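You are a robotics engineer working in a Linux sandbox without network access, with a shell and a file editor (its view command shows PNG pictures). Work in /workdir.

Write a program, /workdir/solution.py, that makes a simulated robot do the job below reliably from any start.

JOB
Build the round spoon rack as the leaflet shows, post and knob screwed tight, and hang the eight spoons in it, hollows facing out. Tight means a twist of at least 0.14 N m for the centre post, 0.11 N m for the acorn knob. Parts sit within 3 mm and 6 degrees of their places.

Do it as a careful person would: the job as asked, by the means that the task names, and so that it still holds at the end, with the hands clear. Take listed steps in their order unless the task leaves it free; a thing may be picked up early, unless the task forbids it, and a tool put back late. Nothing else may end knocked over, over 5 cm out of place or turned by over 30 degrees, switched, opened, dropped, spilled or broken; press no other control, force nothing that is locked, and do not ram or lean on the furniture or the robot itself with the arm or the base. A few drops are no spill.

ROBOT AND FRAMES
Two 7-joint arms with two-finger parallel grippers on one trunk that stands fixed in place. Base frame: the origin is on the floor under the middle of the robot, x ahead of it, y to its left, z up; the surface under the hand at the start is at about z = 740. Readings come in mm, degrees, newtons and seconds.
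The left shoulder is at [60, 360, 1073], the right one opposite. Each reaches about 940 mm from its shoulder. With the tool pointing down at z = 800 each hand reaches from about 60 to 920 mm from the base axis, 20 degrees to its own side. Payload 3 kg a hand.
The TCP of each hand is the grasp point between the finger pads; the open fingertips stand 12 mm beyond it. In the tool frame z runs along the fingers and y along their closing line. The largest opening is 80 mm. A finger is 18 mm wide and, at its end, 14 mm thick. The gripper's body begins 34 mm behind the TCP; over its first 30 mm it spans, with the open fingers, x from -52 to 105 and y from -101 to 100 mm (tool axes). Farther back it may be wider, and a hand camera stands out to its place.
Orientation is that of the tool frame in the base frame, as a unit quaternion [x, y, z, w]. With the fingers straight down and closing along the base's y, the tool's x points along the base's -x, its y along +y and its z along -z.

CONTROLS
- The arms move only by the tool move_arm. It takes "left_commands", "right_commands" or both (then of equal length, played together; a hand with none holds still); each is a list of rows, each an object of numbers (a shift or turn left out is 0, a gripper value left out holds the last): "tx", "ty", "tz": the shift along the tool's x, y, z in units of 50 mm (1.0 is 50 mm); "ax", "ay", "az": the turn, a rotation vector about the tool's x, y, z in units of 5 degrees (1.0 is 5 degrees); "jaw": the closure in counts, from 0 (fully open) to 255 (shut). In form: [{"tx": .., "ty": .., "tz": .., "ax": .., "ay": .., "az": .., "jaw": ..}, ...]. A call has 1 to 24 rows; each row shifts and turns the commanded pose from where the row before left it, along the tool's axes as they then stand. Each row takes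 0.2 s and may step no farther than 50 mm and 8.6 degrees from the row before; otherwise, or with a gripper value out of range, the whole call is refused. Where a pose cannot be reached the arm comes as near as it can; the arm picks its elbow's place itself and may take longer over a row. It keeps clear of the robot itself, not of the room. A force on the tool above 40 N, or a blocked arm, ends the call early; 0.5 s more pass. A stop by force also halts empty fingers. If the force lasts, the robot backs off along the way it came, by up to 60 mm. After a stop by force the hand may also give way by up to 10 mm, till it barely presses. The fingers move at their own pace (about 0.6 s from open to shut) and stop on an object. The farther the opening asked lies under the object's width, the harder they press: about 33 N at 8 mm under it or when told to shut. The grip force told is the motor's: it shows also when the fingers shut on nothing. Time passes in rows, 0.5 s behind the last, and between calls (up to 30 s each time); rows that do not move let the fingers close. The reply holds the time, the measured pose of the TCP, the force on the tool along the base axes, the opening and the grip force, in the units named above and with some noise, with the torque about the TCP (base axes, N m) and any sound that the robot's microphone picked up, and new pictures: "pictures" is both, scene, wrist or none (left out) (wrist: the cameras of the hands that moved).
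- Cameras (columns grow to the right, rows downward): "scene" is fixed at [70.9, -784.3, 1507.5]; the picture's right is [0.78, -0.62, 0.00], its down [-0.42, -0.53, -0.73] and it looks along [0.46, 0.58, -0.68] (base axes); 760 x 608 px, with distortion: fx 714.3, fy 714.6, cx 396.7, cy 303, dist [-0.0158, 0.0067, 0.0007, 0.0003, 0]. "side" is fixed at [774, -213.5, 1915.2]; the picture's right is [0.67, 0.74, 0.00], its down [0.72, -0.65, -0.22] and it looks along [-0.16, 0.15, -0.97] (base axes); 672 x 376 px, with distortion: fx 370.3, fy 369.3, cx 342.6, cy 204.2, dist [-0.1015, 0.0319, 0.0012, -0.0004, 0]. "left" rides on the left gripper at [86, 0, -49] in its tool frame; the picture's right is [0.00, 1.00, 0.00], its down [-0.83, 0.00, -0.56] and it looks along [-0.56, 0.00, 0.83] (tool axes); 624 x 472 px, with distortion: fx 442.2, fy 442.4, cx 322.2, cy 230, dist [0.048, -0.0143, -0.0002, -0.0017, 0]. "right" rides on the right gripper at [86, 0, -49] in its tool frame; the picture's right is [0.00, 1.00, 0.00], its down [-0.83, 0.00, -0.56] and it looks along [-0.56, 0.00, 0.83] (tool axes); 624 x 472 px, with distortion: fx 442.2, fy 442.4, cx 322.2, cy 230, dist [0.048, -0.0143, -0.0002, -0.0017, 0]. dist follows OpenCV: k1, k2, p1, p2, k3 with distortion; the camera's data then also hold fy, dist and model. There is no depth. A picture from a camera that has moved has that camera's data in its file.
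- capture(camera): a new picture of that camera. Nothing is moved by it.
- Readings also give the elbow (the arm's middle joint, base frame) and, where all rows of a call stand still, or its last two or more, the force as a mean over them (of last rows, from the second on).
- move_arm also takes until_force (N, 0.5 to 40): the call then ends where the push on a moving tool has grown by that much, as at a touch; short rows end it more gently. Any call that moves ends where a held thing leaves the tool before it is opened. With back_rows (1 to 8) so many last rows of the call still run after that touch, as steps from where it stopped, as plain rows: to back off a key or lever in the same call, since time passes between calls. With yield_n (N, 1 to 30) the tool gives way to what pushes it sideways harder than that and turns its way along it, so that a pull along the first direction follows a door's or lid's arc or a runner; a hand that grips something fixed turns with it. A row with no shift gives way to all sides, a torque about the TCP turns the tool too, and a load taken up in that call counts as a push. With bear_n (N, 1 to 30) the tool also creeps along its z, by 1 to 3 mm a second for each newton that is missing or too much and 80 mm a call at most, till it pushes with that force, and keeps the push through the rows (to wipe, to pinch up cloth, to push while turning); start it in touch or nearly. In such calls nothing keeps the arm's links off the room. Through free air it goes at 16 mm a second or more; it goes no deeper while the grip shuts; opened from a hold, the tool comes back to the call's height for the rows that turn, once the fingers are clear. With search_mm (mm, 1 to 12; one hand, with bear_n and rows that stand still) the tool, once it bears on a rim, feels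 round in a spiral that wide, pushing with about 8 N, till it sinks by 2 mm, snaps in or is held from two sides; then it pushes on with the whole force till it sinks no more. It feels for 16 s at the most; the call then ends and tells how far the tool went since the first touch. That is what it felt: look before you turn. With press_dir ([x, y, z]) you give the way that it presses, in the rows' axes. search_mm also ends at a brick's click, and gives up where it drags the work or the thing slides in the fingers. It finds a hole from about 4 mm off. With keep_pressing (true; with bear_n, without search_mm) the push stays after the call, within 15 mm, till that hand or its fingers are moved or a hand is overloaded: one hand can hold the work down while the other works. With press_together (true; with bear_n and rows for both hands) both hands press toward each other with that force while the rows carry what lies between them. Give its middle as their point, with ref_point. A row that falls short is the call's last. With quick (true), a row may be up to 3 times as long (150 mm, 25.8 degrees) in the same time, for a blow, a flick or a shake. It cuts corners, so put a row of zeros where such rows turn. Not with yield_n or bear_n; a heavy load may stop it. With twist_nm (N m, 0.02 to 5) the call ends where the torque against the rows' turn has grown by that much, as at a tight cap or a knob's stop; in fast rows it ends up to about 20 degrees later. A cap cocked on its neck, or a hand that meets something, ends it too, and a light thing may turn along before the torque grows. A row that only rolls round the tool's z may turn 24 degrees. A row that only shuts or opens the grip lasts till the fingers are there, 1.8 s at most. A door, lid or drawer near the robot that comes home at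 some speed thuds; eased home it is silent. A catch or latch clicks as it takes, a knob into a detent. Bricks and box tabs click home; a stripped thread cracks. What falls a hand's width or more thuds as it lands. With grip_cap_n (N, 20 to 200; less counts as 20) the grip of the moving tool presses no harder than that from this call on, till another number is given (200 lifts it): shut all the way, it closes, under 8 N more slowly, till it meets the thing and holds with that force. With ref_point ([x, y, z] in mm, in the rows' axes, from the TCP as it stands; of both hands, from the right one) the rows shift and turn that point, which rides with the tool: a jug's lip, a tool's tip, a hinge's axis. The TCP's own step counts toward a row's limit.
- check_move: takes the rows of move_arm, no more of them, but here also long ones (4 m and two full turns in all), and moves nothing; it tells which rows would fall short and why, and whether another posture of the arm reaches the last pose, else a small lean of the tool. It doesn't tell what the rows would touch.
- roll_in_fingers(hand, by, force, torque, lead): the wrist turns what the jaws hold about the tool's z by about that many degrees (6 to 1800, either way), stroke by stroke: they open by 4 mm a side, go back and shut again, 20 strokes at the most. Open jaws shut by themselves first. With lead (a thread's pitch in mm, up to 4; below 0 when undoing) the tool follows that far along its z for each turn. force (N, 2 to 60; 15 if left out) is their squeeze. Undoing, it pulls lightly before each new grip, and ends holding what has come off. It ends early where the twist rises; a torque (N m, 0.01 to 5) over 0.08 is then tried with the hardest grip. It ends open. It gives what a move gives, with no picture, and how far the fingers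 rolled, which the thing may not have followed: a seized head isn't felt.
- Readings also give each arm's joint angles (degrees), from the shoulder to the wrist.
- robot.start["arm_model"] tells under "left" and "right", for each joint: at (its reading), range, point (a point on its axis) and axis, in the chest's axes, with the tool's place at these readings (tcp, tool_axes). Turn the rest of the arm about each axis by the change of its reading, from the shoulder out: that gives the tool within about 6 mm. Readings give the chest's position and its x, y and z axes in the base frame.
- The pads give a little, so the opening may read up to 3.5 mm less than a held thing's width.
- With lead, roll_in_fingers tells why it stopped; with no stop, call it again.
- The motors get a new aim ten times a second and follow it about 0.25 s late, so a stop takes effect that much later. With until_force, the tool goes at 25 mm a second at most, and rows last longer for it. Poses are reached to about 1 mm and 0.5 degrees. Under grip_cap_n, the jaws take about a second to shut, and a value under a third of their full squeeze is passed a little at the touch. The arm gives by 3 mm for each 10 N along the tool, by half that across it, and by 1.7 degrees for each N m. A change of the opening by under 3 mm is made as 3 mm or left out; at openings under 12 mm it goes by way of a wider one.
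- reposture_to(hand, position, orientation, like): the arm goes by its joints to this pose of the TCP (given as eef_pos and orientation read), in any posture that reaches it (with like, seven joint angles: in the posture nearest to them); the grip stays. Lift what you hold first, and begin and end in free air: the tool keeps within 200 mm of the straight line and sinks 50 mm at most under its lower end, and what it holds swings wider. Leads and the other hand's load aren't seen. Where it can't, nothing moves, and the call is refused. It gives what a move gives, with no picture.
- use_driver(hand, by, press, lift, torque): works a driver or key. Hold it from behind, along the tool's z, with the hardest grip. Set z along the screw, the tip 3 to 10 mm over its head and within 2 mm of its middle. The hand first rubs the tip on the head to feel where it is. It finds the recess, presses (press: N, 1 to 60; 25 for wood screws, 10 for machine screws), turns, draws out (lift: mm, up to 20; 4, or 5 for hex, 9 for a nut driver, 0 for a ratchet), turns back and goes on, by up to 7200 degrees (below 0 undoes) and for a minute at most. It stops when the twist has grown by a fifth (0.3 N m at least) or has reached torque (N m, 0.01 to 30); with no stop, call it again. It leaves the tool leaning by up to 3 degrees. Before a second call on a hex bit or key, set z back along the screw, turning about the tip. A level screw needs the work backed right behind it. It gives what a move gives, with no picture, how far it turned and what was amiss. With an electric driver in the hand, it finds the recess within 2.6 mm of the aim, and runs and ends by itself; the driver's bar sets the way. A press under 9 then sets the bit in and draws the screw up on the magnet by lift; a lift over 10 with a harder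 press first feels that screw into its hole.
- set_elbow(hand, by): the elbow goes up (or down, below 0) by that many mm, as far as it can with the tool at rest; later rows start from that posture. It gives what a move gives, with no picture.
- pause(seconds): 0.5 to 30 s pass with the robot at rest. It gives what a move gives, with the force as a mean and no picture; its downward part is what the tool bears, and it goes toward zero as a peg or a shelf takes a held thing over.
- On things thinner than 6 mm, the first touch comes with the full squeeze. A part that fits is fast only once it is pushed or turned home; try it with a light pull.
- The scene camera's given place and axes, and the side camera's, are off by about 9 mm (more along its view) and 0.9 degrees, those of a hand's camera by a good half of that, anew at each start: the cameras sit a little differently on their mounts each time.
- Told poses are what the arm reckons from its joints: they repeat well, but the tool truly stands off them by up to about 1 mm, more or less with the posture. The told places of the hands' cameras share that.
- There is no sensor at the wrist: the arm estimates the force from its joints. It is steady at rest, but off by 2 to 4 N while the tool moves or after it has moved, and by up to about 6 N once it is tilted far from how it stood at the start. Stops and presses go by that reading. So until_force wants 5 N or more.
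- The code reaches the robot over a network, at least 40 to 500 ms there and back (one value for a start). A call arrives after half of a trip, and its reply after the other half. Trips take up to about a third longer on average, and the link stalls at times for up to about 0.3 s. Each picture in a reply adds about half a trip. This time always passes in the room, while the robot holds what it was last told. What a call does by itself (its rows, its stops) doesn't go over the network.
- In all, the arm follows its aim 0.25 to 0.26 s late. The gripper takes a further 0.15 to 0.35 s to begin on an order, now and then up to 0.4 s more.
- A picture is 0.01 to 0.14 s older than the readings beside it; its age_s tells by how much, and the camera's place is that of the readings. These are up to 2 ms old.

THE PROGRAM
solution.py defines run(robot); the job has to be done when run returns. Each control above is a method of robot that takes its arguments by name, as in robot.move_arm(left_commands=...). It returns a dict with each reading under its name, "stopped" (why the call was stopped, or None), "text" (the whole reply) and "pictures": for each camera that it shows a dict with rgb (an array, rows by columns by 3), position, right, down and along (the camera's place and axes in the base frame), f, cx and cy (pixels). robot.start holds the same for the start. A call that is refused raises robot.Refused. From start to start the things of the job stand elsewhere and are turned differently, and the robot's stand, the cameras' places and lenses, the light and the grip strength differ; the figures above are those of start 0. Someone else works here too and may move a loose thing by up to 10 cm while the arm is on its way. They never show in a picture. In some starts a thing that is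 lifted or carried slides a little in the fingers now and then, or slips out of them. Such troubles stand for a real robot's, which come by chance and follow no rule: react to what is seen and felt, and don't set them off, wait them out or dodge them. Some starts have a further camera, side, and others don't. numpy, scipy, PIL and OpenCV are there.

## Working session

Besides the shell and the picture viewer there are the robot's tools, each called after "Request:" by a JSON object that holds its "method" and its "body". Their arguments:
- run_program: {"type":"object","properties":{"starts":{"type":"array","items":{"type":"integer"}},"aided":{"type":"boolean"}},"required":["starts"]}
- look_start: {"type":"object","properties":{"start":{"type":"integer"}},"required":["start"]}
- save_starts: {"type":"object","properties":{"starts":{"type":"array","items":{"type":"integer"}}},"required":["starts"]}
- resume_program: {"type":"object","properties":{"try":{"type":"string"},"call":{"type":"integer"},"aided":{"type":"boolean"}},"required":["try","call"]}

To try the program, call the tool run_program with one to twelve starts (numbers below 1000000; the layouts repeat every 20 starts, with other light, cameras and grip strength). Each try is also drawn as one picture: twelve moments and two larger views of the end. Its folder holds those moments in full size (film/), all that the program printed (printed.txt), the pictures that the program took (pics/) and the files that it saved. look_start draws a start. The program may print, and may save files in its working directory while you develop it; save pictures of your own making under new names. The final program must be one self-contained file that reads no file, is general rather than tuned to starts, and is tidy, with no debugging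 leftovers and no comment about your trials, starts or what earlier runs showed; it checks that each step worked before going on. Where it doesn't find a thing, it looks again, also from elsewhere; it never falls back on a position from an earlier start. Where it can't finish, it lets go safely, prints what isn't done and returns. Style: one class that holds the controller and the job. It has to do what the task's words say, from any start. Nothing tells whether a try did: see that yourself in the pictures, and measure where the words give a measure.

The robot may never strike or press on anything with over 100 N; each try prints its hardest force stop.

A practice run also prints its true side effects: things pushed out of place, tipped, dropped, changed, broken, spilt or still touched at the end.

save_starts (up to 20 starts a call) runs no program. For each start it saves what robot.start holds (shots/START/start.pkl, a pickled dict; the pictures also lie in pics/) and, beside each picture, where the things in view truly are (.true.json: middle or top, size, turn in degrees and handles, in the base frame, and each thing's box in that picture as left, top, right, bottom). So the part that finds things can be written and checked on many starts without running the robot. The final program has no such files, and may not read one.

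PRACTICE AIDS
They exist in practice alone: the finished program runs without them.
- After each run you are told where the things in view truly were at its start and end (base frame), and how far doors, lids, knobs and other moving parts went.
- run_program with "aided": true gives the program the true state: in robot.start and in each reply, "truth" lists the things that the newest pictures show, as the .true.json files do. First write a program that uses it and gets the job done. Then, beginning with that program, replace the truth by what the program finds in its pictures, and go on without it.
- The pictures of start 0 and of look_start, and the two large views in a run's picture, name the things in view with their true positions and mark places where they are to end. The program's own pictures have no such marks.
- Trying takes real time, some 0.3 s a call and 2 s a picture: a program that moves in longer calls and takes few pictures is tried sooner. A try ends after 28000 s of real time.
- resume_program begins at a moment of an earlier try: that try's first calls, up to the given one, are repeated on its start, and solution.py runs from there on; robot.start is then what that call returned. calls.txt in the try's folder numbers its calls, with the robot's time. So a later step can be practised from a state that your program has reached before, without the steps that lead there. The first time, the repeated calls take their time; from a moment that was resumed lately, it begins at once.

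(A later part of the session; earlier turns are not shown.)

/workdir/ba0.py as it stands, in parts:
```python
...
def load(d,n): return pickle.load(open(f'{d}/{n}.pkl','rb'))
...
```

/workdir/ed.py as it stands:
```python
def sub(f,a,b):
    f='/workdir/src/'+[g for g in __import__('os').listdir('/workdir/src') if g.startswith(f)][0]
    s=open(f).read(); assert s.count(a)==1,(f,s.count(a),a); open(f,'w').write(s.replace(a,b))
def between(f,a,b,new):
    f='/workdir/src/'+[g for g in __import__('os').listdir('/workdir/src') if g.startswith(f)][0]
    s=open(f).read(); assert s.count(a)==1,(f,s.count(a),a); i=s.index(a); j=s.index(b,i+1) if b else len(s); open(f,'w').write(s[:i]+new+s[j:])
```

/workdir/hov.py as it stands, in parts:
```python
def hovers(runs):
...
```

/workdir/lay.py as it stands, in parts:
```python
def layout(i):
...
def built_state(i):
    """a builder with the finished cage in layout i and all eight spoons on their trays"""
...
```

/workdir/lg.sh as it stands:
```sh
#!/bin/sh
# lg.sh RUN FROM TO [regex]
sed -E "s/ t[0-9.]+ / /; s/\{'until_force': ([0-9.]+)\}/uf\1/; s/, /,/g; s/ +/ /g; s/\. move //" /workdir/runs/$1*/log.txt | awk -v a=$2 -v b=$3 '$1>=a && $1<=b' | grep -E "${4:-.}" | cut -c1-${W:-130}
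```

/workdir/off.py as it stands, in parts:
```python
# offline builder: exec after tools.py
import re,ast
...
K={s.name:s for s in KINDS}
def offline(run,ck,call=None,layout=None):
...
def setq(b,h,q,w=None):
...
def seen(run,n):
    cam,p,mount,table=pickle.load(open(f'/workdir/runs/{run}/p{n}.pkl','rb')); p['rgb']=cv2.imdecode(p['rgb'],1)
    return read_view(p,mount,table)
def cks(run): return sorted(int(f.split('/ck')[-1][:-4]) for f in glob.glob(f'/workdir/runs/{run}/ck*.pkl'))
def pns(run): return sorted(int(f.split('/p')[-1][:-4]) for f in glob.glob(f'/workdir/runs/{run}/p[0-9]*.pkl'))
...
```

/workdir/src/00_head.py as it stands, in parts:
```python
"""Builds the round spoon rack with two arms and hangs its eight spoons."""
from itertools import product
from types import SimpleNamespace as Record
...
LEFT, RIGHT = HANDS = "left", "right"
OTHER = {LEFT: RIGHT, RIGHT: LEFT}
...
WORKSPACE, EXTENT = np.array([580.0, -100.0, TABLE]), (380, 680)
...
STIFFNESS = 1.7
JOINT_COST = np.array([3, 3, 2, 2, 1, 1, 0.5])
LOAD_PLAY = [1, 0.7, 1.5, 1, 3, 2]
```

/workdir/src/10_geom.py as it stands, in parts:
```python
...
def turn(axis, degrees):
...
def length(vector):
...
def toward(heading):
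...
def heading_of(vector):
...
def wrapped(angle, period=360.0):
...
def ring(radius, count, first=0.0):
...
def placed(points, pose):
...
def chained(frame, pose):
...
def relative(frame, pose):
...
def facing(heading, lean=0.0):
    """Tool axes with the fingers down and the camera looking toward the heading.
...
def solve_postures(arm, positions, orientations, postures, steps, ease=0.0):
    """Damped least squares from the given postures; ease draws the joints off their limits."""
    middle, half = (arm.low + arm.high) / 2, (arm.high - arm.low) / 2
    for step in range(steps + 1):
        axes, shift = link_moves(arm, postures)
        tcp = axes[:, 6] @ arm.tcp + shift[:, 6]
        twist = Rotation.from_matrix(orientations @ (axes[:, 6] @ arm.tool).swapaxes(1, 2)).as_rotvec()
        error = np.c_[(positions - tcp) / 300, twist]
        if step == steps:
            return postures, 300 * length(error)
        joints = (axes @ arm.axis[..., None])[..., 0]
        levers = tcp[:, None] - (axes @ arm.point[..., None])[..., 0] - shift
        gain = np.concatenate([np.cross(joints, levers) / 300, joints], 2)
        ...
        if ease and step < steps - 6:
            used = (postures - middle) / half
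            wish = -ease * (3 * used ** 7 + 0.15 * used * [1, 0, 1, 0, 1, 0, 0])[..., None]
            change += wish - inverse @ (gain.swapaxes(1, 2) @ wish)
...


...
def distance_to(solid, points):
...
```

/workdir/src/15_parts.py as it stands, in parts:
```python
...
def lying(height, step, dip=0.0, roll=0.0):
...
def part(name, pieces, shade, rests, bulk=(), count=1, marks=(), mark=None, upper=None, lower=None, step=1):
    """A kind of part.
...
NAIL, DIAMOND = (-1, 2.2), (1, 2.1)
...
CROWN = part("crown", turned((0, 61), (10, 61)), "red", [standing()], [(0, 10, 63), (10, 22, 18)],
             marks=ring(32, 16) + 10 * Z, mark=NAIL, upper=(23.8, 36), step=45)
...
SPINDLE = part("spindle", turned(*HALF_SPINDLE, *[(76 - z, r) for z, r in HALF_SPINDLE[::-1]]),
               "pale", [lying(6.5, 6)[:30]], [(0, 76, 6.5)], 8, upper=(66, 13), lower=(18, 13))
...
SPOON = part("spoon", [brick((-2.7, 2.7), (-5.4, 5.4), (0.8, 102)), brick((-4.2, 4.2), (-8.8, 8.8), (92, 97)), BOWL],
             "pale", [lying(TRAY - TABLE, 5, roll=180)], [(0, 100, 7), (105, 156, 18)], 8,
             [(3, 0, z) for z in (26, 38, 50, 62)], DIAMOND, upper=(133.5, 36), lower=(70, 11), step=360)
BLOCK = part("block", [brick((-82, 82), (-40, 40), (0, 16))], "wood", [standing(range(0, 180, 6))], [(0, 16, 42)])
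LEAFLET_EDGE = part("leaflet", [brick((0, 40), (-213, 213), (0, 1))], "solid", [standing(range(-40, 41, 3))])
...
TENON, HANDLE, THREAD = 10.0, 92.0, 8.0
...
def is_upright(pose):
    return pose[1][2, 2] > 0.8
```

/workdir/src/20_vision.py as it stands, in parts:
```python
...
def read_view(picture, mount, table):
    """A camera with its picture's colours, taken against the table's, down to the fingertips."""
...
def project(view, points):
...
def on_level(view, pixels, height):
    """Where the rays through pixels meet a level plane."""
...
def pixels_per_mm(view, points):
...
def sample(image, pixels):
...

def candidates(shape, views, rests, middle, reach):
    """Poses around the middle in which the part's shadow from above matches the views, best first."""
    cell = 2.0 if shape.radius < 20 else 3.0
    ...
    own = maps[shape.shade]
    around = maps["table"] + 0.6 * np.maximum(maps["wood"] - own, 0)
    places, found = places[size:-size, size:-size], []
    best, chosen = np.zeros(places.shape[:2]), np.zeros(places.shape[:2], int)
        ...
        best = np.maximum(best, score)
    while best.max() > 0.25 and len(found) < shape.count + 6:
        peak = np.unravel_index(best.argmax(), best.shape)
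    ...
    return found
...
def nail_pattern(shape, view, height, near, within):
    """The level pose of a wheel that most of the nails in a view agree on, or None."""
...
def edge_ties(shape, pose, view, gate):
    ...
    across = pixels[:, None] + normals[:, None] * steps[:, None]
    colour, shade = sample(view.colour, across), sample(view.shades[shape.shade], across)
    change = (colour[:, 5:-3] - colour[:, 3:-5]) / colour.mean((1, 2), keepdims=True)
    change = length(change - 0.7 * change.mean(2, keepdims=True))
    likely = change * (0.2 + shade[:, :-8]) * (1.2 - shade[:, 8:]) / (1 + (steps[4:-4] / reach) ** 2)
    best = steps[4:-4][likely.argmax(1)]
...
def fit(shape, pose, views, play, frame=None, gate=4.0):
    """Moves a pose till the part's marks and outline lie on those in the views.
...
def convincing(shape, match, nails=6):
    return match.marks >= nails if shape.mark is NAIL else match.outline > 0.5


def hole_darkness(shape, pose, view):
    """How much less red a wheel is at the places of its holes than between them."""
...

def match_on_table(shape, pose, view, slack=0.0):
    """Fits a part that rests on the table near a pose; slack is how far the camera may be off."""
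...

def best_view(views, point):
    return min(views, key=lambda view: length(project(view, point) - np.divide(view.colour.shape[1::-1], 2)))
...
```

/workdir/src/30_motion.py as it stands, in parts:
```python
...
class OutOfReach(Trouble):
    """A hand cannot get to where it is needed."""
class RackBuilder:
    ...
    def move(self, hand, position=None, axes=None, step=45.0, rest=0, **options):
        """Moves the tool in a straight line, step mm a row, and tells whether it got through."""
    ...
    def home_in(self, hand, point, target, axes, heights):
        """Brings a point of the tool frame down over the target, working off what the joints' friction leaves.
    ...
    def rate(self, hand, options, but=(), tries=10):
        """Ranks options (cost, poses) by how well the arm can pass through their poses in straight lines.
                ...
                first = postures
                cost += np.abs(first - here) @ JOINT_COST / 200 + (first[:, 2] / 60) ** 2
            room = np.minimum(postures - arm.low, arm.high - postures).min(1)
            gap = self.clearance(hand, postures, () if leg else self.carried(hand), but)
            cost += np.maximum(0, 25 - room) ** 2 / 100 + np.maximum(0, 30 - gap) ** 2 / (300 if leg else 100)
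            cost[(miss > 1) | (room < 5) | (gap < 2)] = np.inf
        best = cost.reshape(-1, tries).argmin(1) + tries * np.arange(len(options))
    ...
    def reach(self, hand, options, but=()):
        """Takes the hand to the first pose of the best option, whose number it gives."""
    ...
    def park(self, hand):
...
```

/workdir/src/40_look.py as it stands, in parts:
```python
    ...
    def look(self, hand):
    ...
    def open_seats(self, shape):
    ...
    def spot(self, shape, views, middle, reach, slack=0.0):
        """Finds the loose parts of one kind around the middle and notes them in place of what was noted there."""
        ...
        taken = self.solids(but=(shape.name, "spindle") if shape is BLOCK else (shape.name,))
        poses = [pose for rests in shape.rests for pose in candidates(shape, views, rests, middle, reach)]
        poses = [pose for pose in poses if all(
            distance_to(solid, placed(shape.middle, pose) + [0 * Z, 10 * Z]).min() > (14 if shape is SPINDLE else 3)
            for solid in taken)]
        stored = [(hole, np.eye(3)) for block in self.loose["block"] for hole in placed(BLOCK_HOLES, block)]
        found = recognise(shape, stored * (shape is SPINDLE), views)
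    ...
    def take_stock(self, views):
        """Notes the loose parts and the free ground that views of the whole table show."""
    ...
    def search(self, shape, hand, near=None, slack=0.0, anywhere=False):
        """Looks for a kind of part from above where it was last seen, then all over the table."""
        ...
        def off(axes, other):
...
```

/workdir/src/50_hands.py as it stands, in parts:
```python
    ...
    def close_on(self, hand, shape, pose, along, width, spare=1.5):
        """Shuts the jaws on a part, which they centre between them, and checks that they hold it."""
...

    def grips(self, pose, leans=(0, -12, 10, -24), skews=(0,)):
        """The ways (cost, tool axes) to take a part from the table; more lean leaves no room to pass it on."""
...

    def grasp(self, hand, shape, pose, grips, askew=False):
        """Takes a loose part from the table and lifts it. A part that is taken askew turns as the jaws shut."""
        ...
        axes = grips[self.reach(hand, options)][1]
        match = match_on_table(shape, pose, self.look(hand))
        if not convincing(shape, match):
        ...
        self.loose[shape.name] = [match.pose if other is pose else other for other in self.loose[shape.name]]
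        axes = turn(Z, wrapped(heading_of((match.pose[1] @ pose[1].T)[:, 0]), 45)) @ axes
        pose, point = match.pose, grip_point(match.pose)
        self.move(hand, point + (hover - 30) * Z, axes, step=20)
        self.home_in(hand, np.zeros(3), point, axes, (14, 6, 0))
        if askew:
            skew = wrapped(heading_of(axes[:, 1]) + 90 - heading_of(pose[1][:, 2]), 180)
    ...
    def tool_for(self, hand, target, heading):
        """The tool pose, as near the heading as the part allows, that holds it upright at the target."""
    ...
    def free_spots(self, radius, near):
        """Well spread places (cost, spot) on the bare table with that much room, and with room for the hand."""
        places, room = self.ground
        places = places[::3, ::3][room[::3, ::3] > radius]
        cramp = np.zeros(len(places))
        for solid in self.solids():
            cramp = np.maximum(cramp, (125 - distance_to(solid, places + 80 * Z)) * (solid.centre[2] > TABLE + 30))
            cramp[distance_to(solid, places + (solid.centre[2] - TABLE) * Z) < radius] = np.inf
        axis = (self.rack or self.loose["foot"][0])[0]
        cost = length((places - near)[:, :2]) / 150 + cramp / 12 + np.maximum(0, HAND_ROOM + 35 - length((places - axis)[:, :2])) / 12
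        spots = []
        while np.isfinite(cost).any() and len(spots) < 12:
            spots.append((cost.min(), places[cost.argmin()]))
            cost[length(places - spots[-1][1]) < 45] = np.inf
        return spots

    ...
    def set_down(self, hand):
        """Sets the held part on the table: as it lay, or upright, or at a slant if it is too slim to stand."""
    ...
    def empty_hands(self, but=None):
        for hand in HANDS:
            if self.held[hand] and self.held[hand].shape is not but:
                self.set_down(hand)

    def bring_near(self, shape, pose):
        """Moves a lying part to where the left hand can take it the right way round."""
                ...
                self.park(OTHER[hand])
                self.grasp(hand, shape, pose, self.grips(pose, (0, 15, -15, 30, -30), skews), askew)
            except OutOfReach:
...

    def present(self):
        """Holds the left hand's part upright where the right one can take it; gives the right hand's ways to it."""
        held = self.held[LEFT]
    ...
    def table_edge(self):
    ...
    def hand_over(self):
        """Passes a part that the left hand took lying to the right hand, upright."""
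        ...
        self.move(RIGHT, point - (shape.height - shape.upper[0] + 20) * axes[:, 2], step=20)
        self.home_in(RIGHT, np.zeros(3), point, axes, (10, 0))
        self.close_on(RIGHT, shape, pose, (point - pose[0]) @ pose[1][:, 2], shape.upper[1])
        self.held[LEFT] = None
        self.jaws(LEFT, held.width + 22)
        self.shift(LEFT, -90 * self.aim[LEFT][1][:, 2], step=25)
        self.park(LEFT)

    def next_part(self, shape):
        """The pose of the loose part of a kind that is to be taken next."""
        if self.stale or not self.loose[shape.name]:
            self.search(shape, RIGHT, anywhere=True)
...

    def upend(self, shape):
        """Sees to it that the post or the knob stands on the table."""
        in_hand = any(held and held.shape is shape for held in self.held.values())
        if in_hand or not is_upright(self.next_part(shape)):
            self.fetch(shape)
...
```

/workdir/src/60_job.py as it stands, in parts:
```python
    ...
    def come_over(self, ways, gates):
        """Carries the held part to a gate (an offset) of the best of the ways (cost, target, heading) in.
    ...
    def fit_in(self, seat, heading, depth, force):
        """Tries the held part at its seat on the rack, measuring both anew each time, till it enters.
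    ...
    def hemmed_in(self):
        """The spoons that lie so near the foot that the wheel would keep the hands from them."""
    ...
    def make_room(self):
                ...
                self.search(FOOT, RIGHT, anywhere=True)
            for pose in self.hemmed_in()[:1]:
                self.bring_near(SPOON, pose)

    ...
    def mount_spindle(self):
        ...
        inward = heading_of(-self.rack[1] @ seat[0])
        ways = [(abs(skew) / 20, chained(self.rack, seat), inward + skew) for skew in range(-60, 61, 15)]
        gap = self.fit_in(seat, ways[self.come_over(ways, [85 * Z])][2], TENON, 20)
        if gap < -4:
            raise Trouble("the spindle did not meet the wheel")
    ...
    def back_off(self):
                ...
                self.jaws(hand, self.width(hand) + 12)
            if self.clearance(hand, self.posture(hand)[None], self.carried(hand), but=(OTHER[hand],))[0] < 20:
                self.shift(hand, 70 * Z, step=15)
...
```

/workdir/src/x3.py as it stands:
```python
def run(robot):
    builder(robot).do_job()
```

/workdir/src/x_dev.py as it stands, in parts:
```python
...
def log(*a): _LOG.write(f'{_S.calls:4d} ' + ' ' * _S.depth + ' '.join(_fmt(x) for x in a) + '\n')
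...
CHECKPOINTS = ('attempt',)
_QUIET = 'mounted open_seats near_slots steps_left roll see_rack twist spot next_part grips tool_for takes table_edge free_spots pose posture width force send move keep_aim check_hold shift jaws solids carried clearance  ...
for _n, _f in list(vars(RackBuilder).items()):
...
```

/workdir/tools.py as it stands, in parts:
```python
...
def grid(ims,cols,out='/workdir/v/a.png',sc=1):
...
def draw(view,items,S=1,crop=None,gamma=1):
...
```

```bash
cd /workdir && cp -r src old/src_036 && cat > t.py <<'E'
exec(open('ed.py').read())
# ---- parts
sub('00','''JOINT_COST = np.array([3, 3, 2, 2, 1, 1, 0.5])
''','''JOINT_COST = np.array([3, 3, 2, 2, 1, 1, 0.5])
# How far from its limits each joint should stay, and how far the elbow may swing out.
JOINT_MARGIN = np.array([25, 25, 25, 10, 25, 25, 25])
ELBOW_SWING = 65.0
''')
sub('15','''BLOCK = part("block"''','''# A spoon rests on a tray, or on the table with its hollow up or down: the height of its origin, and its axes.
SPOON_RESTS = [SPOON.rests[0][0], *lying(2.7, 360, dip=-2.7, roll=180), *lying(3.5, 360)]
BLOCK = part("block"''')
sub('15','''    return pose[1][2, 2] > 0.8''','''    return pose[1][2, 2] > 0.8


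def bearing(pose):
    return heading_of(pose[1][:, 0 if is_upright(pose) else 2])''')
# ---- vision
sub('20','''def candidates(shape, views, rests, middle, reach):
    """Poses around the middle in which the part's shadow from above matches the views, best first."""''','''def candidates(shape, views, rests, middle, reach, taken=()):
    """Poses around the middle, outside the taken solids, in which the part's shape from above matches the views."""''')
sub('20','''    around = maps["table"] + 0.6 * np.maximum(maps["wood"] - own, 0)
''','''    around = maps["table"] + 0.6 * np.maximum(1 - maps["table"] - own, 0)
''')
sub('20','''    while best.max() > 0.25 and''','''    for solid, above in product(taken, (0, 10)):
        best[distance_to(solid, places + above * Z) < (14 if shape is SPINDLE else 3)] = 0
    while best.max() > 0.25 and''')
sub('20','''    colour, shade = sample(view.colour, across), sample(view.shades[shape.shade], across)
''','''    colour, shade = sample(view.colour, across), sample(view.shades[shape.shade], across)
    if shape.shade == "wood":
        shade = (shade + sample(view.shades["solid"], across)) / 2
''')
between('20','def match_on_table','def best_view','''def match_spoon(pose, view, slack):
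    """Fits a spoon in each of the ways in which it may rest, or else freely, as one that lies across things."""
    def judged(match, rank):
        wanting = 2 * (pixels_per_mm(view, point) > 1.5 and match.pose[1][2, 0] > 0)
        match.worth = match.outline + (match.marks - wanting) / 10 - rank / 25
        return match

    point, matches = placed(100 * Z, pose), []
    for rank, (height, axes) in enumerate(SPOON_RESTS):
        axes = turn(Z, bearing(pose)) @ axes
        place = on_level(view, project(view, point), height + 100 * axes[2, 2])[0] - 100 * axes[:, 2]
        matches.append(judged(fit(SPOON, (place, axes), [view], [6, 6, slack, slack / 4, slack / 4, 5], gate=5), rank))
    best = max(matches, key=lambda match: match.worth)
    if best.outline < 0.8:
        matches = [best] + [judged(fit(SPOON, guess, [view], [6, 6, 8, 5, 5, 5], gate=5), 4) for guess in (best.pose, pose)]
    return max(matches, key=lambda match: match.worth)


def match_on_table(shape, pose, view, slack=0.0):
    """Fits a part that rests on the table near a pose; slack is how far the camera may be off."""
    if shape is SPOON:
        return match_spoon(pose, view, slack)
    if shape.mark is NAIL:
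        pose = nail_pattern(shape, view, pose[0][2], pose[0], 25) or pose
        matches = [fit(shape, (pose[0], pose[1] @ turn(Z, half)), [view], [3, 3, slack, 0, 0, 3]) for half in (0, 22.5)]
        return max(matches, key=lambda match: match.marks + 3 * hole_darkness(shape, match.pose, view))
    return fit(shape, pose, [view], [6, 6, slack, 0, 0, 10 * (shape is BLOCK or not is_upright(pose))], gate=6)


def match_nearby(shape, pose, view):
    """The best fit of a part that may lie some mm off the pose."""
    matches = []
    for shift in np.r_[[0 * Z], ring(8, 6)]:
        matches.append(match_on_table(shape, (pose[0] + shift, pose[1]), view))
        if matches[-1].outline > 0.75 or shape.mark is NAIL:
            break
    return max(matches, key=lambda match: match.outline + match.marks / 10)


''')
# ---- motion
sub('30','''            room = np.minimum(postures - arm.low, arm.high - postures).min(1)
''','''            room = (np.minimum(postures - arm.low, arm.high - postures) / JOINT_MARGIN).min(1)
''')
sub('30','''np.maximum(0, 25 - room) ** 2 / 100''','''6 * np.maximum(0, 1 - room) ** 2''')
sub('30','''(miss > 1) | (room < 5) | (gap < 2)''','''(miss > 1) | (room < 0.2) | (gap < 2) | (np.abs(first[:, 2]) > ELBOW_SWING)''')
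sub('30','''(first[:, 2] / 60) ** 2''','''(first[:, 2] / 45) ** 2''')
sub('10','''            used = (postures - middle) / half
            wish = -ease * (3 * used ** 7 + 0.15 * used * [1, 0, 1, 0, 1, 0, 0])[..., None]''','''            used = (postures - middle) / half
            wish = -ease * (3 * used ** 7 * [1, 1, 1, 0.1, 1, 1, 1] + 0.15 * used * [1, 0, 1, 0, 1, 0, 0])[..., None]''')
# ---- looking
sub('40','''        poses = [pose for rests in shape.rests for pose in candidates(shape, views, rests, middle, reach)]
        poses = [pose for pose in poses if all(
            distance_to(solid, placed(shape.middle, pose) + [0 * Z, 10 * Z]).min() > (14 if shape is SPINDLE else 3)
            for solid in taken)]
''','''        poses = [pose for rests in shape.rests for pose in candidates(shape, views, rests, middle, reach, taken)]
''')
# ---- hands
between('50','    def grips(self','    def grasp(self','''    def grips(self, shape, pose, leans=(0, -12, 10, -24), skews=(0,)):
        """The ways (cost, tool axes) to take a part from the table; more lean leaves no room to pass it on."""
        if not is_upright(pose):
            return [(abs(lean) / 6 + abs(roll) / 5 + abs(wrapped(skew, 180)) / 8, turn(toward(heading), roll) @ facing(heading, lean))
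                    for skew in skews for heading in [bearing(pose) + skew] for lean in leans for roll in (0, 12, -12)]
        leans = (0, 10, -10, 20, -20, 28) if shape is SPINDLE else (0,)
        return [(abs(heading) / 90 + abs(lean) / 3, facing(heading, lean))
                for heading in wrapped(bearing(pose) + np.arange(22.5, 360, 45)) for lean in leans]

''')
sub('50','''        match = match_on_table(shape, pose, self.look(hand))''','''        match = match_nearby(shape, pose, self.look(hand))''')
sub('50','''wrapped(heading_of((match.pose[1] @ pose[1].T)[:, 0]), 45)) @ axes''','''wrapped(bearing(match.pose) - bearing(pose), 45)) @ axes''')
sub('50','''        self.home_in(hand, np.zeros(3), point, axes, (14, 6, 0))
''','''        self.move(hand, self.home_in(hand, np.zeros(3), point, axes, (14, 6)), step=5, rest=1, until_force=10)
''')
sub('50',"self.grips(pose, (0, 15,","self.grips(shape, pose, (0, 15,")
sub('50','''        places, room = self.ground
        options, takes = [], []
        for x, y, z in product((400, 480, 560, 640), (0, 100, 200, 300), (915, 960)):
            if room.flat[length(places[..., :2] - [x, y]).argmin()] == 0 and x < self.table_edge() + 70:
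                continue
            for heading in (-130, -105, -80):
                axes = facing(heading, -90)
                part_axes = turn(Z, heading_of((axes @ held.pose[1])[:, 0]))
                axes = part_axes @ held.pose[1].T
                place = np.array([x, y, z])
                options.append(((z - 915) / 30, [(place, axes), (place - 90 * axes[:, 2], axes)]))
                takes.append((heading, chained((place, axes), held.pose)))
''','''        edge, options, takes = self.table_edge(), [], []
        for inward, y, z, heading in product((70, 140, 210, 280), (0, 100, 200, 300), (915, 960), (-130, -105, -80)):
            axes = turn(Z, heading_of((facing(heading, -90) @ held.pose[1])[:, 0])) @ held.pose[1].T
            place = np.array([edge + inward, y, z])
            options.append(((z - 915) / 30 + max(0, 210 - inward) / 25, [(place, axes), (place - 90 * axes[:, 2], axes)]))
            takes.append((heading, chained((place, axes), held.pose)))
''')
sub('50','''        """Holds the left hand's part upright where the right one can take it; gives the right hand's ways to it."""''','''        """Holds the left hand's part upright, well over the table, for the right one; gives the fingers' heading."""''')
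sub('50','''        self.home_in(RIGHT, np.zeros(3), point, axes, (10, 0))
        self.close_on(RIGHT, shape, pose, (point - pose[0]) @ pose[1][:, 2], shape.upper[1])
''','''        try:
            self.home_in(RIGHT, np.zeros(3), point, axes, (10, 0))
            self.close_on(RIGHT, shape, pose, (point - pose[0]) @ pose[1][:, 2], shape.upper[1])
        except Trouble:
            self.shift(RIGHT, 80 * Z, step=15)
            self.park(RIGHT)
            self.set_down(LEFT)
            self.stale = True
            raise
''')
between('50','    def next_part(self','    def upend(self','''    def loose_parts(self, shape):
        """The poses of the loose parts of a kind, in the order in which they are best taken."""
        if self.stale or not self.loose[shape.name]:
            self.search(shape, RIGHT, anywhere=True)
        return sorted(self.loose[shape.name], key=lambda pose: -pose[0][0] if is_upright(pose) else pose[0][1] - 2000)

    def pick(self, shape):
        """Takes a part of a kind, an upright one with the right hand; tells whether one was in reach."""
        for pose in self.loose_parts(shape):
            hand = RIGHT if is_upright(pose) else LEFT
            self.park(OTHER[hand])
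            with suppress(OutOfReach):
                self.grasp(hand, shape, pose, self.grips(shape, pose))
                return True
        return False

    def fetch(self, shape):
        """Gets a part upright into the right hand, however it rests."""
        self.empty_hands(but=shape)
        if not any(self.held.values()) and not self.pick(shape):
            self.bring_near(shape, [pose for pose in self.loose[shape.name] if not is_upright(pose)])
            if not self.pick(shape):
                raise OutOfReach(f"no hand can get at the {shape.name}")
        if self.held[LEFT]:
            self.hand_over()

''')
sub('50','not is_upright(self.next_part(shape))','not is_upright(self.loose_parts(shape)[0])')
between('50','    def bring_near(self','    def present(self','''    def bring_near(self, shape, poses):
        """Moves one of these lying parts to where the left hand can take it the right way round."""
        ways = [(False, (0, 180)), (True, np.add.outer((0, 180), (0, 22, -22, 42, -42)).ravel())]
        for (askew, skews), pose, hand in product(ways[:1 if shape is SPOON else 2], poses, HANDS):
            try:
                self.park(OTHER[hand])
                self.grasp(hand, shape, pose, self.grips(shape, pose, (0, 15, -15, 30, -30), skews), askew)
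            except OutOfReach:
                continue
            return self.set_down(hand)
        raise OutOfReach(f"no hand can get at the {shape.name}")

''')
sub('00','from itertools','from contextlib import suppress\nfrom itertools')
# ---- job
sub('60','''            for pose in self.hemmed_in()[:1]:
                self.bring_near(SPOON, pose)''','''            if self.hemmed_in():
                self.bring_near(SPOON, self.hemmed_in())''')
sub('60','for skew in range(-60, 61, 15)]\n        gap = self.fit_in(seat, ways[self.come_over(ways, [85 * Z])][2], TENON, 20)\n        if gap < -4:','for skew in range(-180, 180, 15)]\n        gap = self.fit_in(seat, ways[self.come_over(ways, [85 * Z])][2], TENON, 20)\n        if gap < -9:')
sub('60','''        for hand in HANDS:
            if not self.held[hand] and self.now''','''        for hand in (RIGHT, LEFT):
            if not self.held[hand] and self.now''')
sub('60','but=(OTHER[hand],))[0] < 20','but=(RIGHT,))[0] < 20')
E
python3 t.py && sed -i 's/ next_part / loose_parts hemmed_in empty_hands /' src/x_dev.py && ./mk.sh x_dev.py x3.py && cat > t.py <<'E'
exec(open('tools.py').read()); exec(open('off.py').read()); exec(open('hov.py').read()); exec(open('lay.py').read())
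def survey_views(run,b):
    vs=[]
    for n in pns(run)[:8]:
        cam,p,mount,table=pickle.load(open(f'/workdir/runs/{run}/p{n}.pkl','rb')); p['rgb']=cv2.imdecode(p['rgb'],1); vs.append(read_view(p,b.mount[cam],b.table[cam]))
    return vs
for s in range(41,53):
    run=f'036_start{s}'; b=offline(run,cks(run)[1]); old={k:v for k,v in b.loose.items()}; t=time.time(); b.take_stock(survey_views(run,b))
    print(s,round(time.time()-t,1),{k:len(v) for k,v in b.loose.items() if len(v)!=K[k].count},[np.round(p[0][2]).astype(int).item() for p in b.loose['spoon']],
      {k:[(np.round(p[0]).astype(int).tolist(),int(bearing(p))) for p in b.loose[k]] for k in ('post','knob')}, [round(length(b.loose[k][0][0]-old[k][0][0]),1) for k in old if old[k] and K[k].count==1 and b.loose[k]].__str__().replace('np.float64',''))
E
python3 t.py
```

```text
41 14.6 {} [758, 758, 758, 758, 758, 758, 758, 758] {'post': [([278, -8, 754], 71)], 'knob': [([323, -152, 756], 20)]} [(0.0), (0.0), (0.0), (0.0), (0.3), (0.2)]
42 16.9 {} [770, 771, 770, 769, 768, 769, 758, 758] {'post': [([293, -119, 754], 135)], 'knob': [([320, -12, 756], 127)]} [(0.1), (0.0), (0.0), (0.1), (0.0), (0.1)]
43 17.5 {} [758, 758, 758, 758, 758, 758, 758, 758] {'post': [([617, 26, 754], 176)], 'knob': [([501, -30, 756], -123)]} [(0.1), (0.0), (0.0), (0.2), (0.1), (0.2)]
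44 16.9 {} [758, 758, 758, 758, 758, 758, 758, 758] {'post': [([681, -109, 754], -52)], 'knob': [([629, -191, 756], 142)]} [(0.0), (0.0), (0.0), (0.0), (0.1), (0.2)]
45 17.3 {} [758, 758, 758, 758, 758, 758, 758, 758] {'post': [([406, -136, 754], 34)], 'knob': [([678, 65, 756], -146)]} [(0.0), (0.1), (0.0), (0.0), (0.2), (0.2)]
46 18.1 {} [758, 758, 758, 758, 758, 758, 758, 758] {'post': [([664, -45, 754], -95)], 'knob': [([459, -107, 756], 160)]} [(0.0), (0.1), (0.0), (0.0), (0.2), (0.1)]
47 17.5 {} [758, 758, 758, 758, 758, 758, 758, 758] {'post': [([344, -22, 754], 61)], 'knob': [([308, -133, 756], 133)]} [(0.0), (0.0), (0.1), (0.0), (0.0)]
48 17.1 {} [758, 758, 758, 758, 758, 758, 758, 758] {'post': [([511, -47, 754], -122)], 'knob': [([370, -66, 756], -45)]} [(0.0), (0.0), (0.0), (0.2), (0.0), (0.3)]
49 16.7 {} [758, 758, 758, 758, 758, 758, 758, 758] {'post': [([520, -71, 754], 168)], 'knob': [([453, -223, 756], 116)]} [(0.0), (0.1), (0.0), (0.1), (0.1), (0.1)]
50 15.5 {} [758, 758, 758, 758, 758, 758, 758, 758] {'post': [([457, -50, 754], 90)], 'knob': [([397, -31, 756], 158)]} [(0.0), (0.1), (0.0), (0.2), (0.0), (0.2)]
51 17.6 {} [758, 758, 758, 758, 758, 758, 758, 743] {'post': [([585, -60, 754], 177)], 'knob': [([454, 56, 756], 126)]} [(0.0), (0.0), (0.0), (0.3), (0.1), (0.0)]
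52 16.3 {} [758, 758, 758, 758, 758, 758, 758, 758] {'post': [([393, 49, 754], -27)], 'knob': [([477, -45, 756], -170)]} [(0.0), (0.0), (0.0), (0.2), (0.0), (0.3)]
```

```bash
cd /workdir && cat >> hov.py <<'E'
def survey_views(run,b):
    vs=[]
    for n in pns(run)[:8]:
        cam,p,mount,table=pickle.load(open(f'/workdir/runs/{run}/p{n}.pkl','rb')); p['rgb']=cv2.imdecode(p['rgb'],1); vs.append(read_view(p,b.mount[cam],b.table[cam]))
    return vs
E
cat > t.py <<'E'
exec(open('tools.py').read()); exec(open('off.py').read()); exec(open('hov.py').read()); exec(open('lay.py').read())
ims=[]
for s in (42,51):
    run=f'036_start{s}'; b=offline(run,cks(run)[1]); vs=survey_views(run,b); print(b.mount)
    b.spot(SPOON,vs,WORKSPACE,EXTENT); pose=b.loose['spoon'][0 if s==42 else -1]
    v=best_view(vs,placed(SPOON.middle,pose)); point=placed(100*Z,pose); items=[]
    for height,axes in SPOON_RESTS:
        axes=turn(Z,bearing(pose))@axes; place=on_level(v,project(v,point),height+100*axes[2,2])[0]-100*axes[:,2]
        m=fit(SPOON,(place,axes),[v],[6,6,0,0,0,5],gate=5); print(m.outline,m.marks); items.append(m.pose)
    m=fit(SPOON,pose,[v],[1,1,1,1,1,1]); print('free',m.outline,m.marks,pose)
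    ims+=[draw(v,[(SPOON,p)],S=3,crop=30,gamma=.7) for p in (items[0],pose)]
grid(ims,4)
E
python3 t.py
```

```text
{'left': array([ 1.41,  2.8 ,  1.04, -0.02,  0.3 ,  0.2 ]), 'right': array([-0.72,  4.89, -2.74, -0.16,  0.2 ,  0.18])}
0.7666666666666667 4
0.7217391304347827 2
0.7105799665372087 0
free 0.9590163934426229 4 (array([278.61, 297.89, 769.83]), array([[-0.  , -0.2 ,  0.98],
       [-0.01, -0.98, -0.2 ],
       [ 1.  , -0.01,  0.  ]]))
{'left': array([ 6.07, -1.23, -4.1 , -0.71,  0.04,  1.27]), 'right': array([3.04, 6.08, 2.11, 0.2 , 0.05, 0.47])}
0.912 4
0.8599876740707024 4
0.7058823529411765 0
free 0.9011371980011463 4 (array([593.07, 174.51, 742.7 ]), array([[-0.05,  0.  ,  1.  ],
       [-0.  , -1.  ,  0.  ],
       [ 1.  ,  0.  ,  0.05]]))
```

View /workdir/v/a.png

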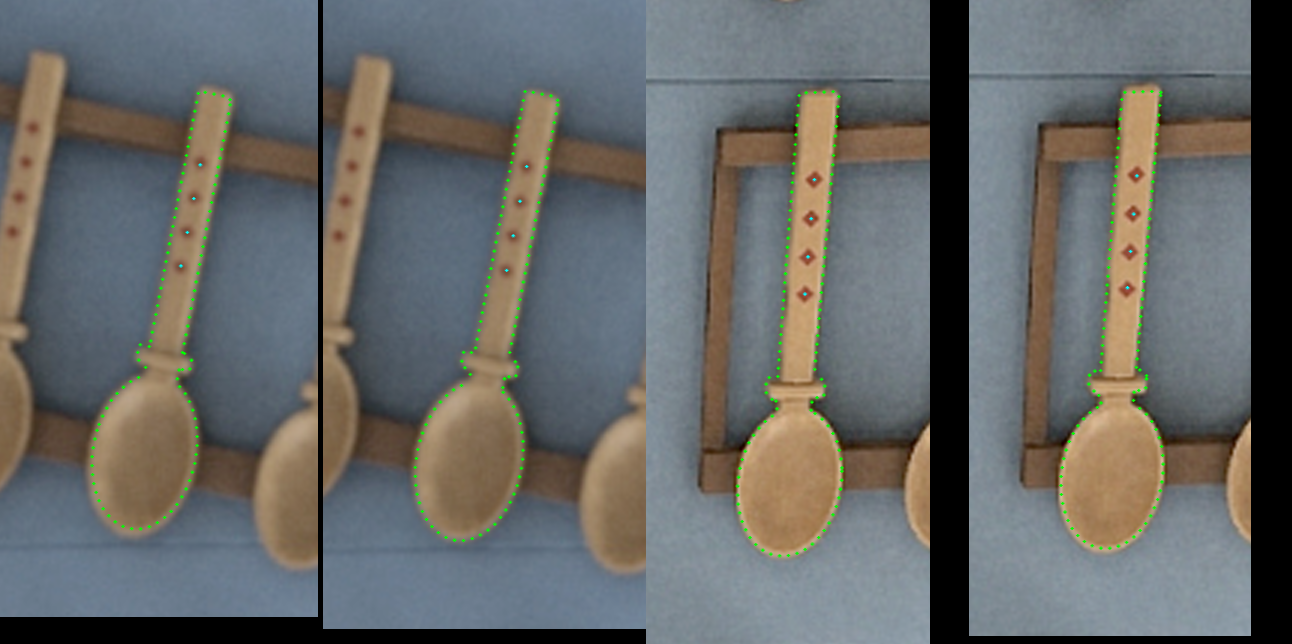

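```bash
cd /workdir && cat > t.py <<'E'
exec(open('ed.py').read())
between('20','def match_spoon','def match_on_table','''def match_spoon(pose, view, slack):
    """Fits a spoon in each of the ways in which it may rest, or else freely, as one that lies across things."""
    def judged(guess, play, rank):
        match = fit(SPOON, guess, [view], play, gate=5)
        match.worth = match.outline + (match.marks - 2 * (close and guess[1][2, 0] > 0)) / 10 - rank / 25
        return match

    point, matches = placed(100 * Z, pose), []
    close = pixels_per_mm(view, point) > 1.5
    for rank, (height, axes) in enumerate(SPOON_RESTS):
        axes = turn(Z, bearing(pose)) @ axes
        level = height + 100 * axes[2, 2]
        place = np.r_[point[:2], level] if close else on_level(view, project(view, point), level)[0]
        matches.append(judged((place - 100 * axes[:, 2], axes), [6, 6, slack, slack / 4, slack / 4, 5], rank * (1 if close else 3)))
    best = max(matches, key=lambda match: match.worth)
    if best.outline < (0.8 if close else 0.55):
        matches += [judged(guess, [6, 6, 8, 5, 5, 5], 4) for guess in (best.pose, pose)]
    return max(matches, key=lambda match: match.worth)


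''')
between('20','def match_nearby','def best_view','''def match_nearby(shape, pose, view):
    """The best fit of a part that may lie some mm off the pose."""
    def worth(match):
        return match.outline + (match.marks - len(shape.marks)) / 10

    matches = []
    for shift in np.r_[[0 * Z], ring(8, 6)]:
        matches.append(match_on_table(shape, (pose[0] + shift, pose[1]), view))
        if shape.mark is NAIL or worth(matches[-1]) > 0.75:
            break
    return max(matches, key=worth)


''')
sub('20','match.outline > 0.5\n','match.outline > 0.47\n')
E
python3 t.py; cat > t.py <<'E'
exec(open('tools.py').read()); exec(open('off.py').read()); exec(open('hov.py').read()); exec(open('lay.py').read())
import collections
H=hovers([f'036_start{s}' for s in range(41,53)]); R=collections.defaultdict(list)
for run,n,name,pose in H:
    if name in('wheel','crown','spindle'): continue
    v=seen(run,n); m=match_nearby(K[name],pose,v)
    R[name+('U' if is_upright(pose) else 'L')].append((round(m.outline,2),int(m.marks),m.pose[0][2],run[-2:],n))
for k,v in R.items(): print(k,len(v),'median',np.median([x[0] for x in v]),' '.join('%.2f/%d/%.0f@%s:%d'%x for x in sorted(v)[:8]))
print(sorted(collections.Counter(round(x[2]) for x in R['spoonL']).items()))
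E
python3 t.py; cat > t2.py <<'E'
exec(open('tools.py').read()); exec(open('off.py').read()); exec(open('hov.py').read()); exec(open('lay.py').read())
for i in map(int,sys.argv[1:]):
    b=built_state(i); T=layout(i); b.built=[(s,p) for s,p in b.built if s.name in('foot','wheel','post')]; b.held={h:None for h in HANDS}
    b.loose['spindle']=[(np.r_[t['centre'][:2],746.],np.eye(3)) for t in T if 'spindle' in t['name']]
    c=[t for t in T if 'crown' in t['name']][0]; b.loose['crown']=[(np.r_[c['centre'][:2],740.],turn(Z,c['yaw']))]
    out=[]; b.stale=False
    while b.loose['spindle']:
        for pose in b.loose_parts(SPINDLE):
            p=placed(66*Z,pose); G=b.grips(SPINDLE,pose); r=b.rate(RIGHT,[(c,[(p+h*Z,a) for h in (65,32,0)]) for c,a in G])
            if r: break
        if not r: out.append('FAIL%d'%len(b.loose['spindle'])); break
        a=G[r[0][1]][1]; b.loose['spindle']=[x for x in b.loose['spindle'] if x is not pose]
        ins=relative((p,a),pose); b.held[RIGHT]=Record(shape=SPINDLE,pose=ins)
        seat=b.open_seats(SPINDLE)[0]; inward=heading_of(-seat[0]); tg=chained(b.rack,seat)
        o=[(abs(s)/20,[(pl+85*Z,ax),(pl+42*Z,ax),(pl,ax)]) for s in range(-180,180,15) for pl,ax in [b.tool_for(RIGHT,tg,inward+s)]]
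        r2=b.rate(RIGHT,o); b.built.append((SPINDLE,seat)); b.held[RIGHT]=None
        lean=-np.degrees(np.arcsin(a[2,0]))*-1
        out.append('%d/%.0f>%s'%(lean,r[0][0],'%d/%.0f'%(r2[0][1]*15-180,r2[0][0]) if r2 else 'NOWAY'))
    pose=b.loose['crown'][0]; p=placed(23.8*Z,pose); r=b.rate(RIGHT,[(c,[(p+h*Z,a) for h in (41,20,0)]) for c,a in b.grips(CROWN,pose)])
    print(i,' '.join(out),'crown',round(r[0][0]) if r else 'FAIL',flush=True)
E
(python3 t2.py 0 1 2 3 4 5 6 7 8 9 > v/a.txt & python3 t2.py 10 11 12 13 14 15 16 17 18 19 > v/b.txt; wait); cat v/a.txt v/b.txt
```

```text
knobL 17 median 0.8 0.00/0/756@43:59 0.61/0/756@42:53 0.66/0/756@42:47 0.75/0/755@46:67 0.75/0/756@49:50 0.77/0/756@45:50 0.78/0/755@41:66 0.80/0/756@41:72
postL 12 median 0.94 0.61/0/754@42:88 0.90/0/754@46:99 0.93/0/754@41:107 0.93/0/754@50:82 0.93/0/754@52:84 0.94/0/754@43:97 0.94/0/754@48:81 0.94/0/754@49:83
spoonL 49 median 0.95 0.90/4/758@48:871 0.91/4/758@43:982 0.91/4/758@48:910 0.91/4/758@48:1132 0.91/4/758@48:1170 0.91/4/758@51:792 0.91/4/758@51:901 0.91/4/758@52:115
postU 16 median 0.935 0.89/0/740@48:156 0.90/0/740@41:200 0.91/0/740@52:160 0.92/0/740@51:160 0.93/0/740@42:144 0.93/0/740@44:178 0.93/0/740@45:216 0.93/0/740@50:179
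knobU 6 median 0.78 0.75/0/740@50:605 0.75/0/740@50:611 0.76/0/740@44:573 0.80/0/740@48:748 0.88/0/740@51:542 0.90/0/740@43:631
[(743, 6), (758, 43)]
0 0/2>-15/6 0/2>-45/7 0/2>15/6 0/2>0/4 0/2>0/4 0/2>0/4 0/2>0/4 0/2>0/5 crown 2
1 10/6>-45/7 10/8>-45/7 19/9>-120/9 19/9>-135/9 19/9>105/9 28/11>-120/8 28/12>-105/9 10/12>-45/6 crown 1
2 10/5>-45/6 10/5>-45/7 10/5>45/6 0/5>0/4 19/9>120/9 19/9>-120/9 19/9>-120/9 19/9>-120/9 crown 2
3 0/2>-15/6 0/2>-45/7 0/2>15/5 0/2>0/4 0/2>0/4 0/2>0/4 0/2>0/4 0/2>0/5 crown 2
4 0/2>0/5 0/2>-45/6 0/2>30/6 0/2>0/4 0/2>0/4 0/2>0/4 0/2>0/4 10/5>-45/7 crown 2
5 0/2>0/5 0/2>-45/6 0/2>15/5 0/2>0/4 0/2>0/4 0/2>0/4 0/2>0/4 0/2>0/4 crown 2
6 -19/14>0/4 -10/9>-45/5 0/3>0/4 0/2>0/4 0/2>0/3 0/4>0/3 10/5>-45/6 10/6>-45/6 crown 2
7 0/2>0/5 0/2>-45/7 0/2>45/6 0/3>0/5 0/2>0/4 0/2>0/4 0/2>0/4 0/2>0/5 crown 2
8 0/2>0/6 0/2>-45/6 0/2>30/6 0/2>0/4 0/2>0/4 0/2>0/4 0/2>0/4 0/2>0/5 crown 2
9 0/2>0/4 0/2>45/6 0/3>0/4 0/4>0/4 10/5>45/6 10/5>-45/6 10/8>-45/6 19/9>-120/9 crown 2
10 0/2>0/6 0/2>-45/7 0/2>30/6 0/2>0/5 10/5>45/7 10/5>45/7 10/5>-45/7 0/5>0/5 crown 1
11 0/2>-15/6 0/2>-45/7 0/2>30/6 0/2>0/5 0/2>0/4 0/2>0/4 0/2>0/5 0/2>0/5 crown 2
12 0/3>0/6 0/2>-45/7 0/2>30/6 0/2>0/5 0/3>0/4 0/2>0/4 0/3>0/5 10/5>-45/7 crown 2
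13 0/2>0/6 0/2>-45/6 0/2>30/6 0/2>0/5 0/2>0/4 0/2>0/4 0/2>0/4 0/2>0/5 crown 2
14 0/2>-15/5 0/2>-45/6 0/2>15/5 0/2>0/4 0/2>0/4 0/2>0/4 0/2>0/4 0/2>0/4 crown 2
15 0/2>0/5 0/2>45/6 0/2>0/4 0/2>0/4 0/2>0/4 0/2>0/4 0/2>0/4 0/3>0/4 crown 2
16 0/3>0/5 10/5>-45/7 10/5>45/7 10/5>45/6 10/7>45/6 19/8>120/9 19/9>-120/9 19/9>-120/9 crown 2
17 10/6>-45/7 10/8>-45/7 19/9>-120/9 19/11>120/9 19/9>120/9 19/11>-120/9 28/12>-105/9 28/16>120/9 crown 2
18 0/2>0/6 0/2>-45/7 0/2>45/7 0/3>0/5 0/2>0/5 0/2>0/4 0/2>0/5 0/3>0/5 crown 2
19 0/2>-15/6 0/2>-45/7 0/2>15/6 0/2>0/4 0/2>0/4 0/2>0/4 0/2>0/4 0/2>0/5 crown 2
```

```bash
cd /workdir && cat > t2.py <<'E'
exec(open('tools.py').read()); exec(open('off.py').read()); exec(open('hov.py').read()); exec(open('lay.py').read())
for i in map(int,sys.argv[1:]):
    run=f'036_start{40+i}'; s=offline(run,cks(run)[1]); b=built_state(i); b.ground=s.ground; b.leaflet=s.leaflet; b.held={h:None for h in HANDS}; b.stale=False
    got=[]; b.travel=lambda h,q,p: got.append((np.round(p[0]),np.round(q))) or True
    out=[]
    for pose in b.loose_parts(SPOON):
        p=placed(70*Z,pose)+2.5*Z; G=b.grips(SPOON,pose); r=b.rate(LEFT,[(c,[(p+h*Z,a) for h in (85,42,0)]) for c,a in G])
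        out.append('%d:%s'%(length((p-b.rack[0])[:2]),'%.0f'%r[0][0] if r else 'X'))
    setq(b,LEFT,[4,12,7,147,-4,21,42],11); a=facing(bearing(pose)); b.held[LEFT]=Record(shape=SPOON,pose=relative((p,a),pose)); t=time.time()
    try: h=b.present()
    except OutOfReach: h=None
    print(i,'edge',b.table_edge(),'rack',b.rack[0][:2],' '.join(out),'present',h,got[:1],round(time.time()-t,1),flush=True)
E
(python3 t2.py 1 2 3 4 5 6 > v/a.txt & python3 t2.py 7 8 9 10 11 12 > v/b.txt; wait); cat v/a.txt v/b.txt | sed 's/array//g; s/\.,/,/g; s/  */ /g'
```

```text
1 edge 214.0 rack [470. -24.] 179:8 175:X 228:3 231:2 280:5 288:2 335:6 345:2 present -130 [(([424, 100, 915.]), ([ -0, 31, 10, 123, 59, 99, -155.]))] 0.4
2 edge 222.0 rack [483. -96.] 267:3 313:5 321:2 358:5 376:2 406:6 432:2 456:5 present -130 [(([432, 100, 915.]), ([ 4, 32, 6, 122, 61, 101, -155.]))] 0.5
3 edge 378.0 rack [ 657. -112.] 216:5 300:2 274:3 355:2 332:3 410:2 390:3 467:2 present -130 [(([588, 200, 915.]), ([ -5, 51, 3, 85, 54, 117, -144.]))] 0.3
4 edge 330.0 rack [597. -12.] 147:X 218:2 202:6 260:2 258:3 308:2 314:2 358:2 present -130 [(([540, 200, 915.]), ([ 1, 44, -5, 98, 56, 117, -151.]))] 0.7
5 edge 326.0 rack [580. -60.] 175:5 218:2 196:7 266:2 252:3 318:2 309:3 366:2 present -130 [(([536, 200, 915.]), ([ 1, 44, -4, 99, 56, 116, -152.]))] 0.4
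6 edge 326.0 rack [ 554. -174.] 273:3 295:2 330:3 349:2 387:3 404:2 445:2 460:2 present -130 [(([536, 0, 915.]), ([ 4, 48, 16, 95, 63, 97, -141.]))] 0.6
7 edge 278.0 rack [554. 40.] 153:X 231:2 211:5 277:3 268:2 327:4 326:2 379:4 present -130 [(([488, 200, 915.]), ([ 2, 37, -4, 110, 54, 113, -156.]))] 0.4
8 edge 326.0 rack [622. -39.] 216:3 260:2 167:X 310:2 225:3 361:2 283:3 341:3 present -130 [(([536, 100, 915.]), ([ 12, 44, -6, 98, 65, 112, -148.]))] 0.6
9 edge 278.0 rack [ 565. -206.] 215:5 316:3 273:3 362:3 331:3 412:2 389:3 463:2 present -130 [(([488, 0, 915.]), ([ 4, 42, 16, 106, 65, 95, -145.]))] 0.4
10 edge 326.0 rack [616. -17.] 137:X 247:2 195:8 297:2 253:3 349:2 311:2 403:2 present -130 [(([536, 200, 915.]), ([ 1, 44, -5, 99, 56, 116, -152.]))] 0.4
11 edge 378.0 rack [676. -11.] 257:2 180:X 297:2 237:3 343:2 295:2 392:2 353:2 present -130 [(([588, 200, 915.]), ([ -6, 51, 5, 85, 54, 116, -144.]))] 0.5
12 edge 330.0 rack [620. 41.] 191:9 288:2 249:2 336:2 306:2 387:2 364:2 440:2 present -130 [(([540, 200, 915.]), ([ -3, 44, 0, 98, 54, 115, -150.]))] 0.4
```

```bash
cd /workdir && n=$(grep 'STOP' runs/036_start41/log.txt | grep -v until_force | head -1 | awk '{print $1}'); W=260 ./lg.sh 036_start41 $((n-4)) $((n+6)) | grep -v '> grasp' | cut -c1-230
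```

```text
 0 > do_job
 0 wall 0 cpu 1 {}
 0 > attempt survey
 0 > survey
 1 . repo r [329.7,-560.0,1149.7] F[1.2,-0.3,-0.5] Tz0.08 w80.1 q[-21,-42,-12,144,-8,77,-28] 
 2 . repo l [463.1,350.1,1141.0] F[-1.5,2.2,-2.9] Tz0.28 w80.1 q[5,-5,-4,112,0,107,1] 
 4 . repo l [709.9,349.8,1140.8] F[-1.4,2.9,-2.5] Tz0.38 w80.1 q[2,41,-3,45,2,116,0] 
 6 . repo l [626.6,49.9,1124.1] F[-1.7,1.2,-1.9] Tz0.33 w80.1 q[21,23,8,78,2,88,28] 
```

```bash
cd /workdir && grep -h 'STOP' runs/036_start41/log.txt | sed 's/.*STOP//' | cut -c1-140 | sed -E 's/[0-9.]+/N/g' | sort | uniq -c; grep -n 'STOP' runs/036_start41/log.txt | grep -v 'until_force' | cut -c1-250 | head; grep -i 'force' runs/036_start41/calls.txt | grep -vi until | head -5; python3 - <<'E'
import re,ast,numpy as np
for l in open('/workdir/runs/036_start41/log.txt'):
    m=re.search(r' F(\[.*?\])',l)
    if m and np.linalg.norm(eval(m[1]))>16: print(l[:220].rstrip())
E
```

```text
      2  stopped in row N (left hand): the force on the tool changed by as much as was asked; the commanded pose now li 
      1  stopped in row N (left hand): the force on the tool passed its limit at N N (the readings are from after the  
      6  stopped in row N (right hand): the force on the tool changed by as much as was asked; the commanded pose now l 
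```

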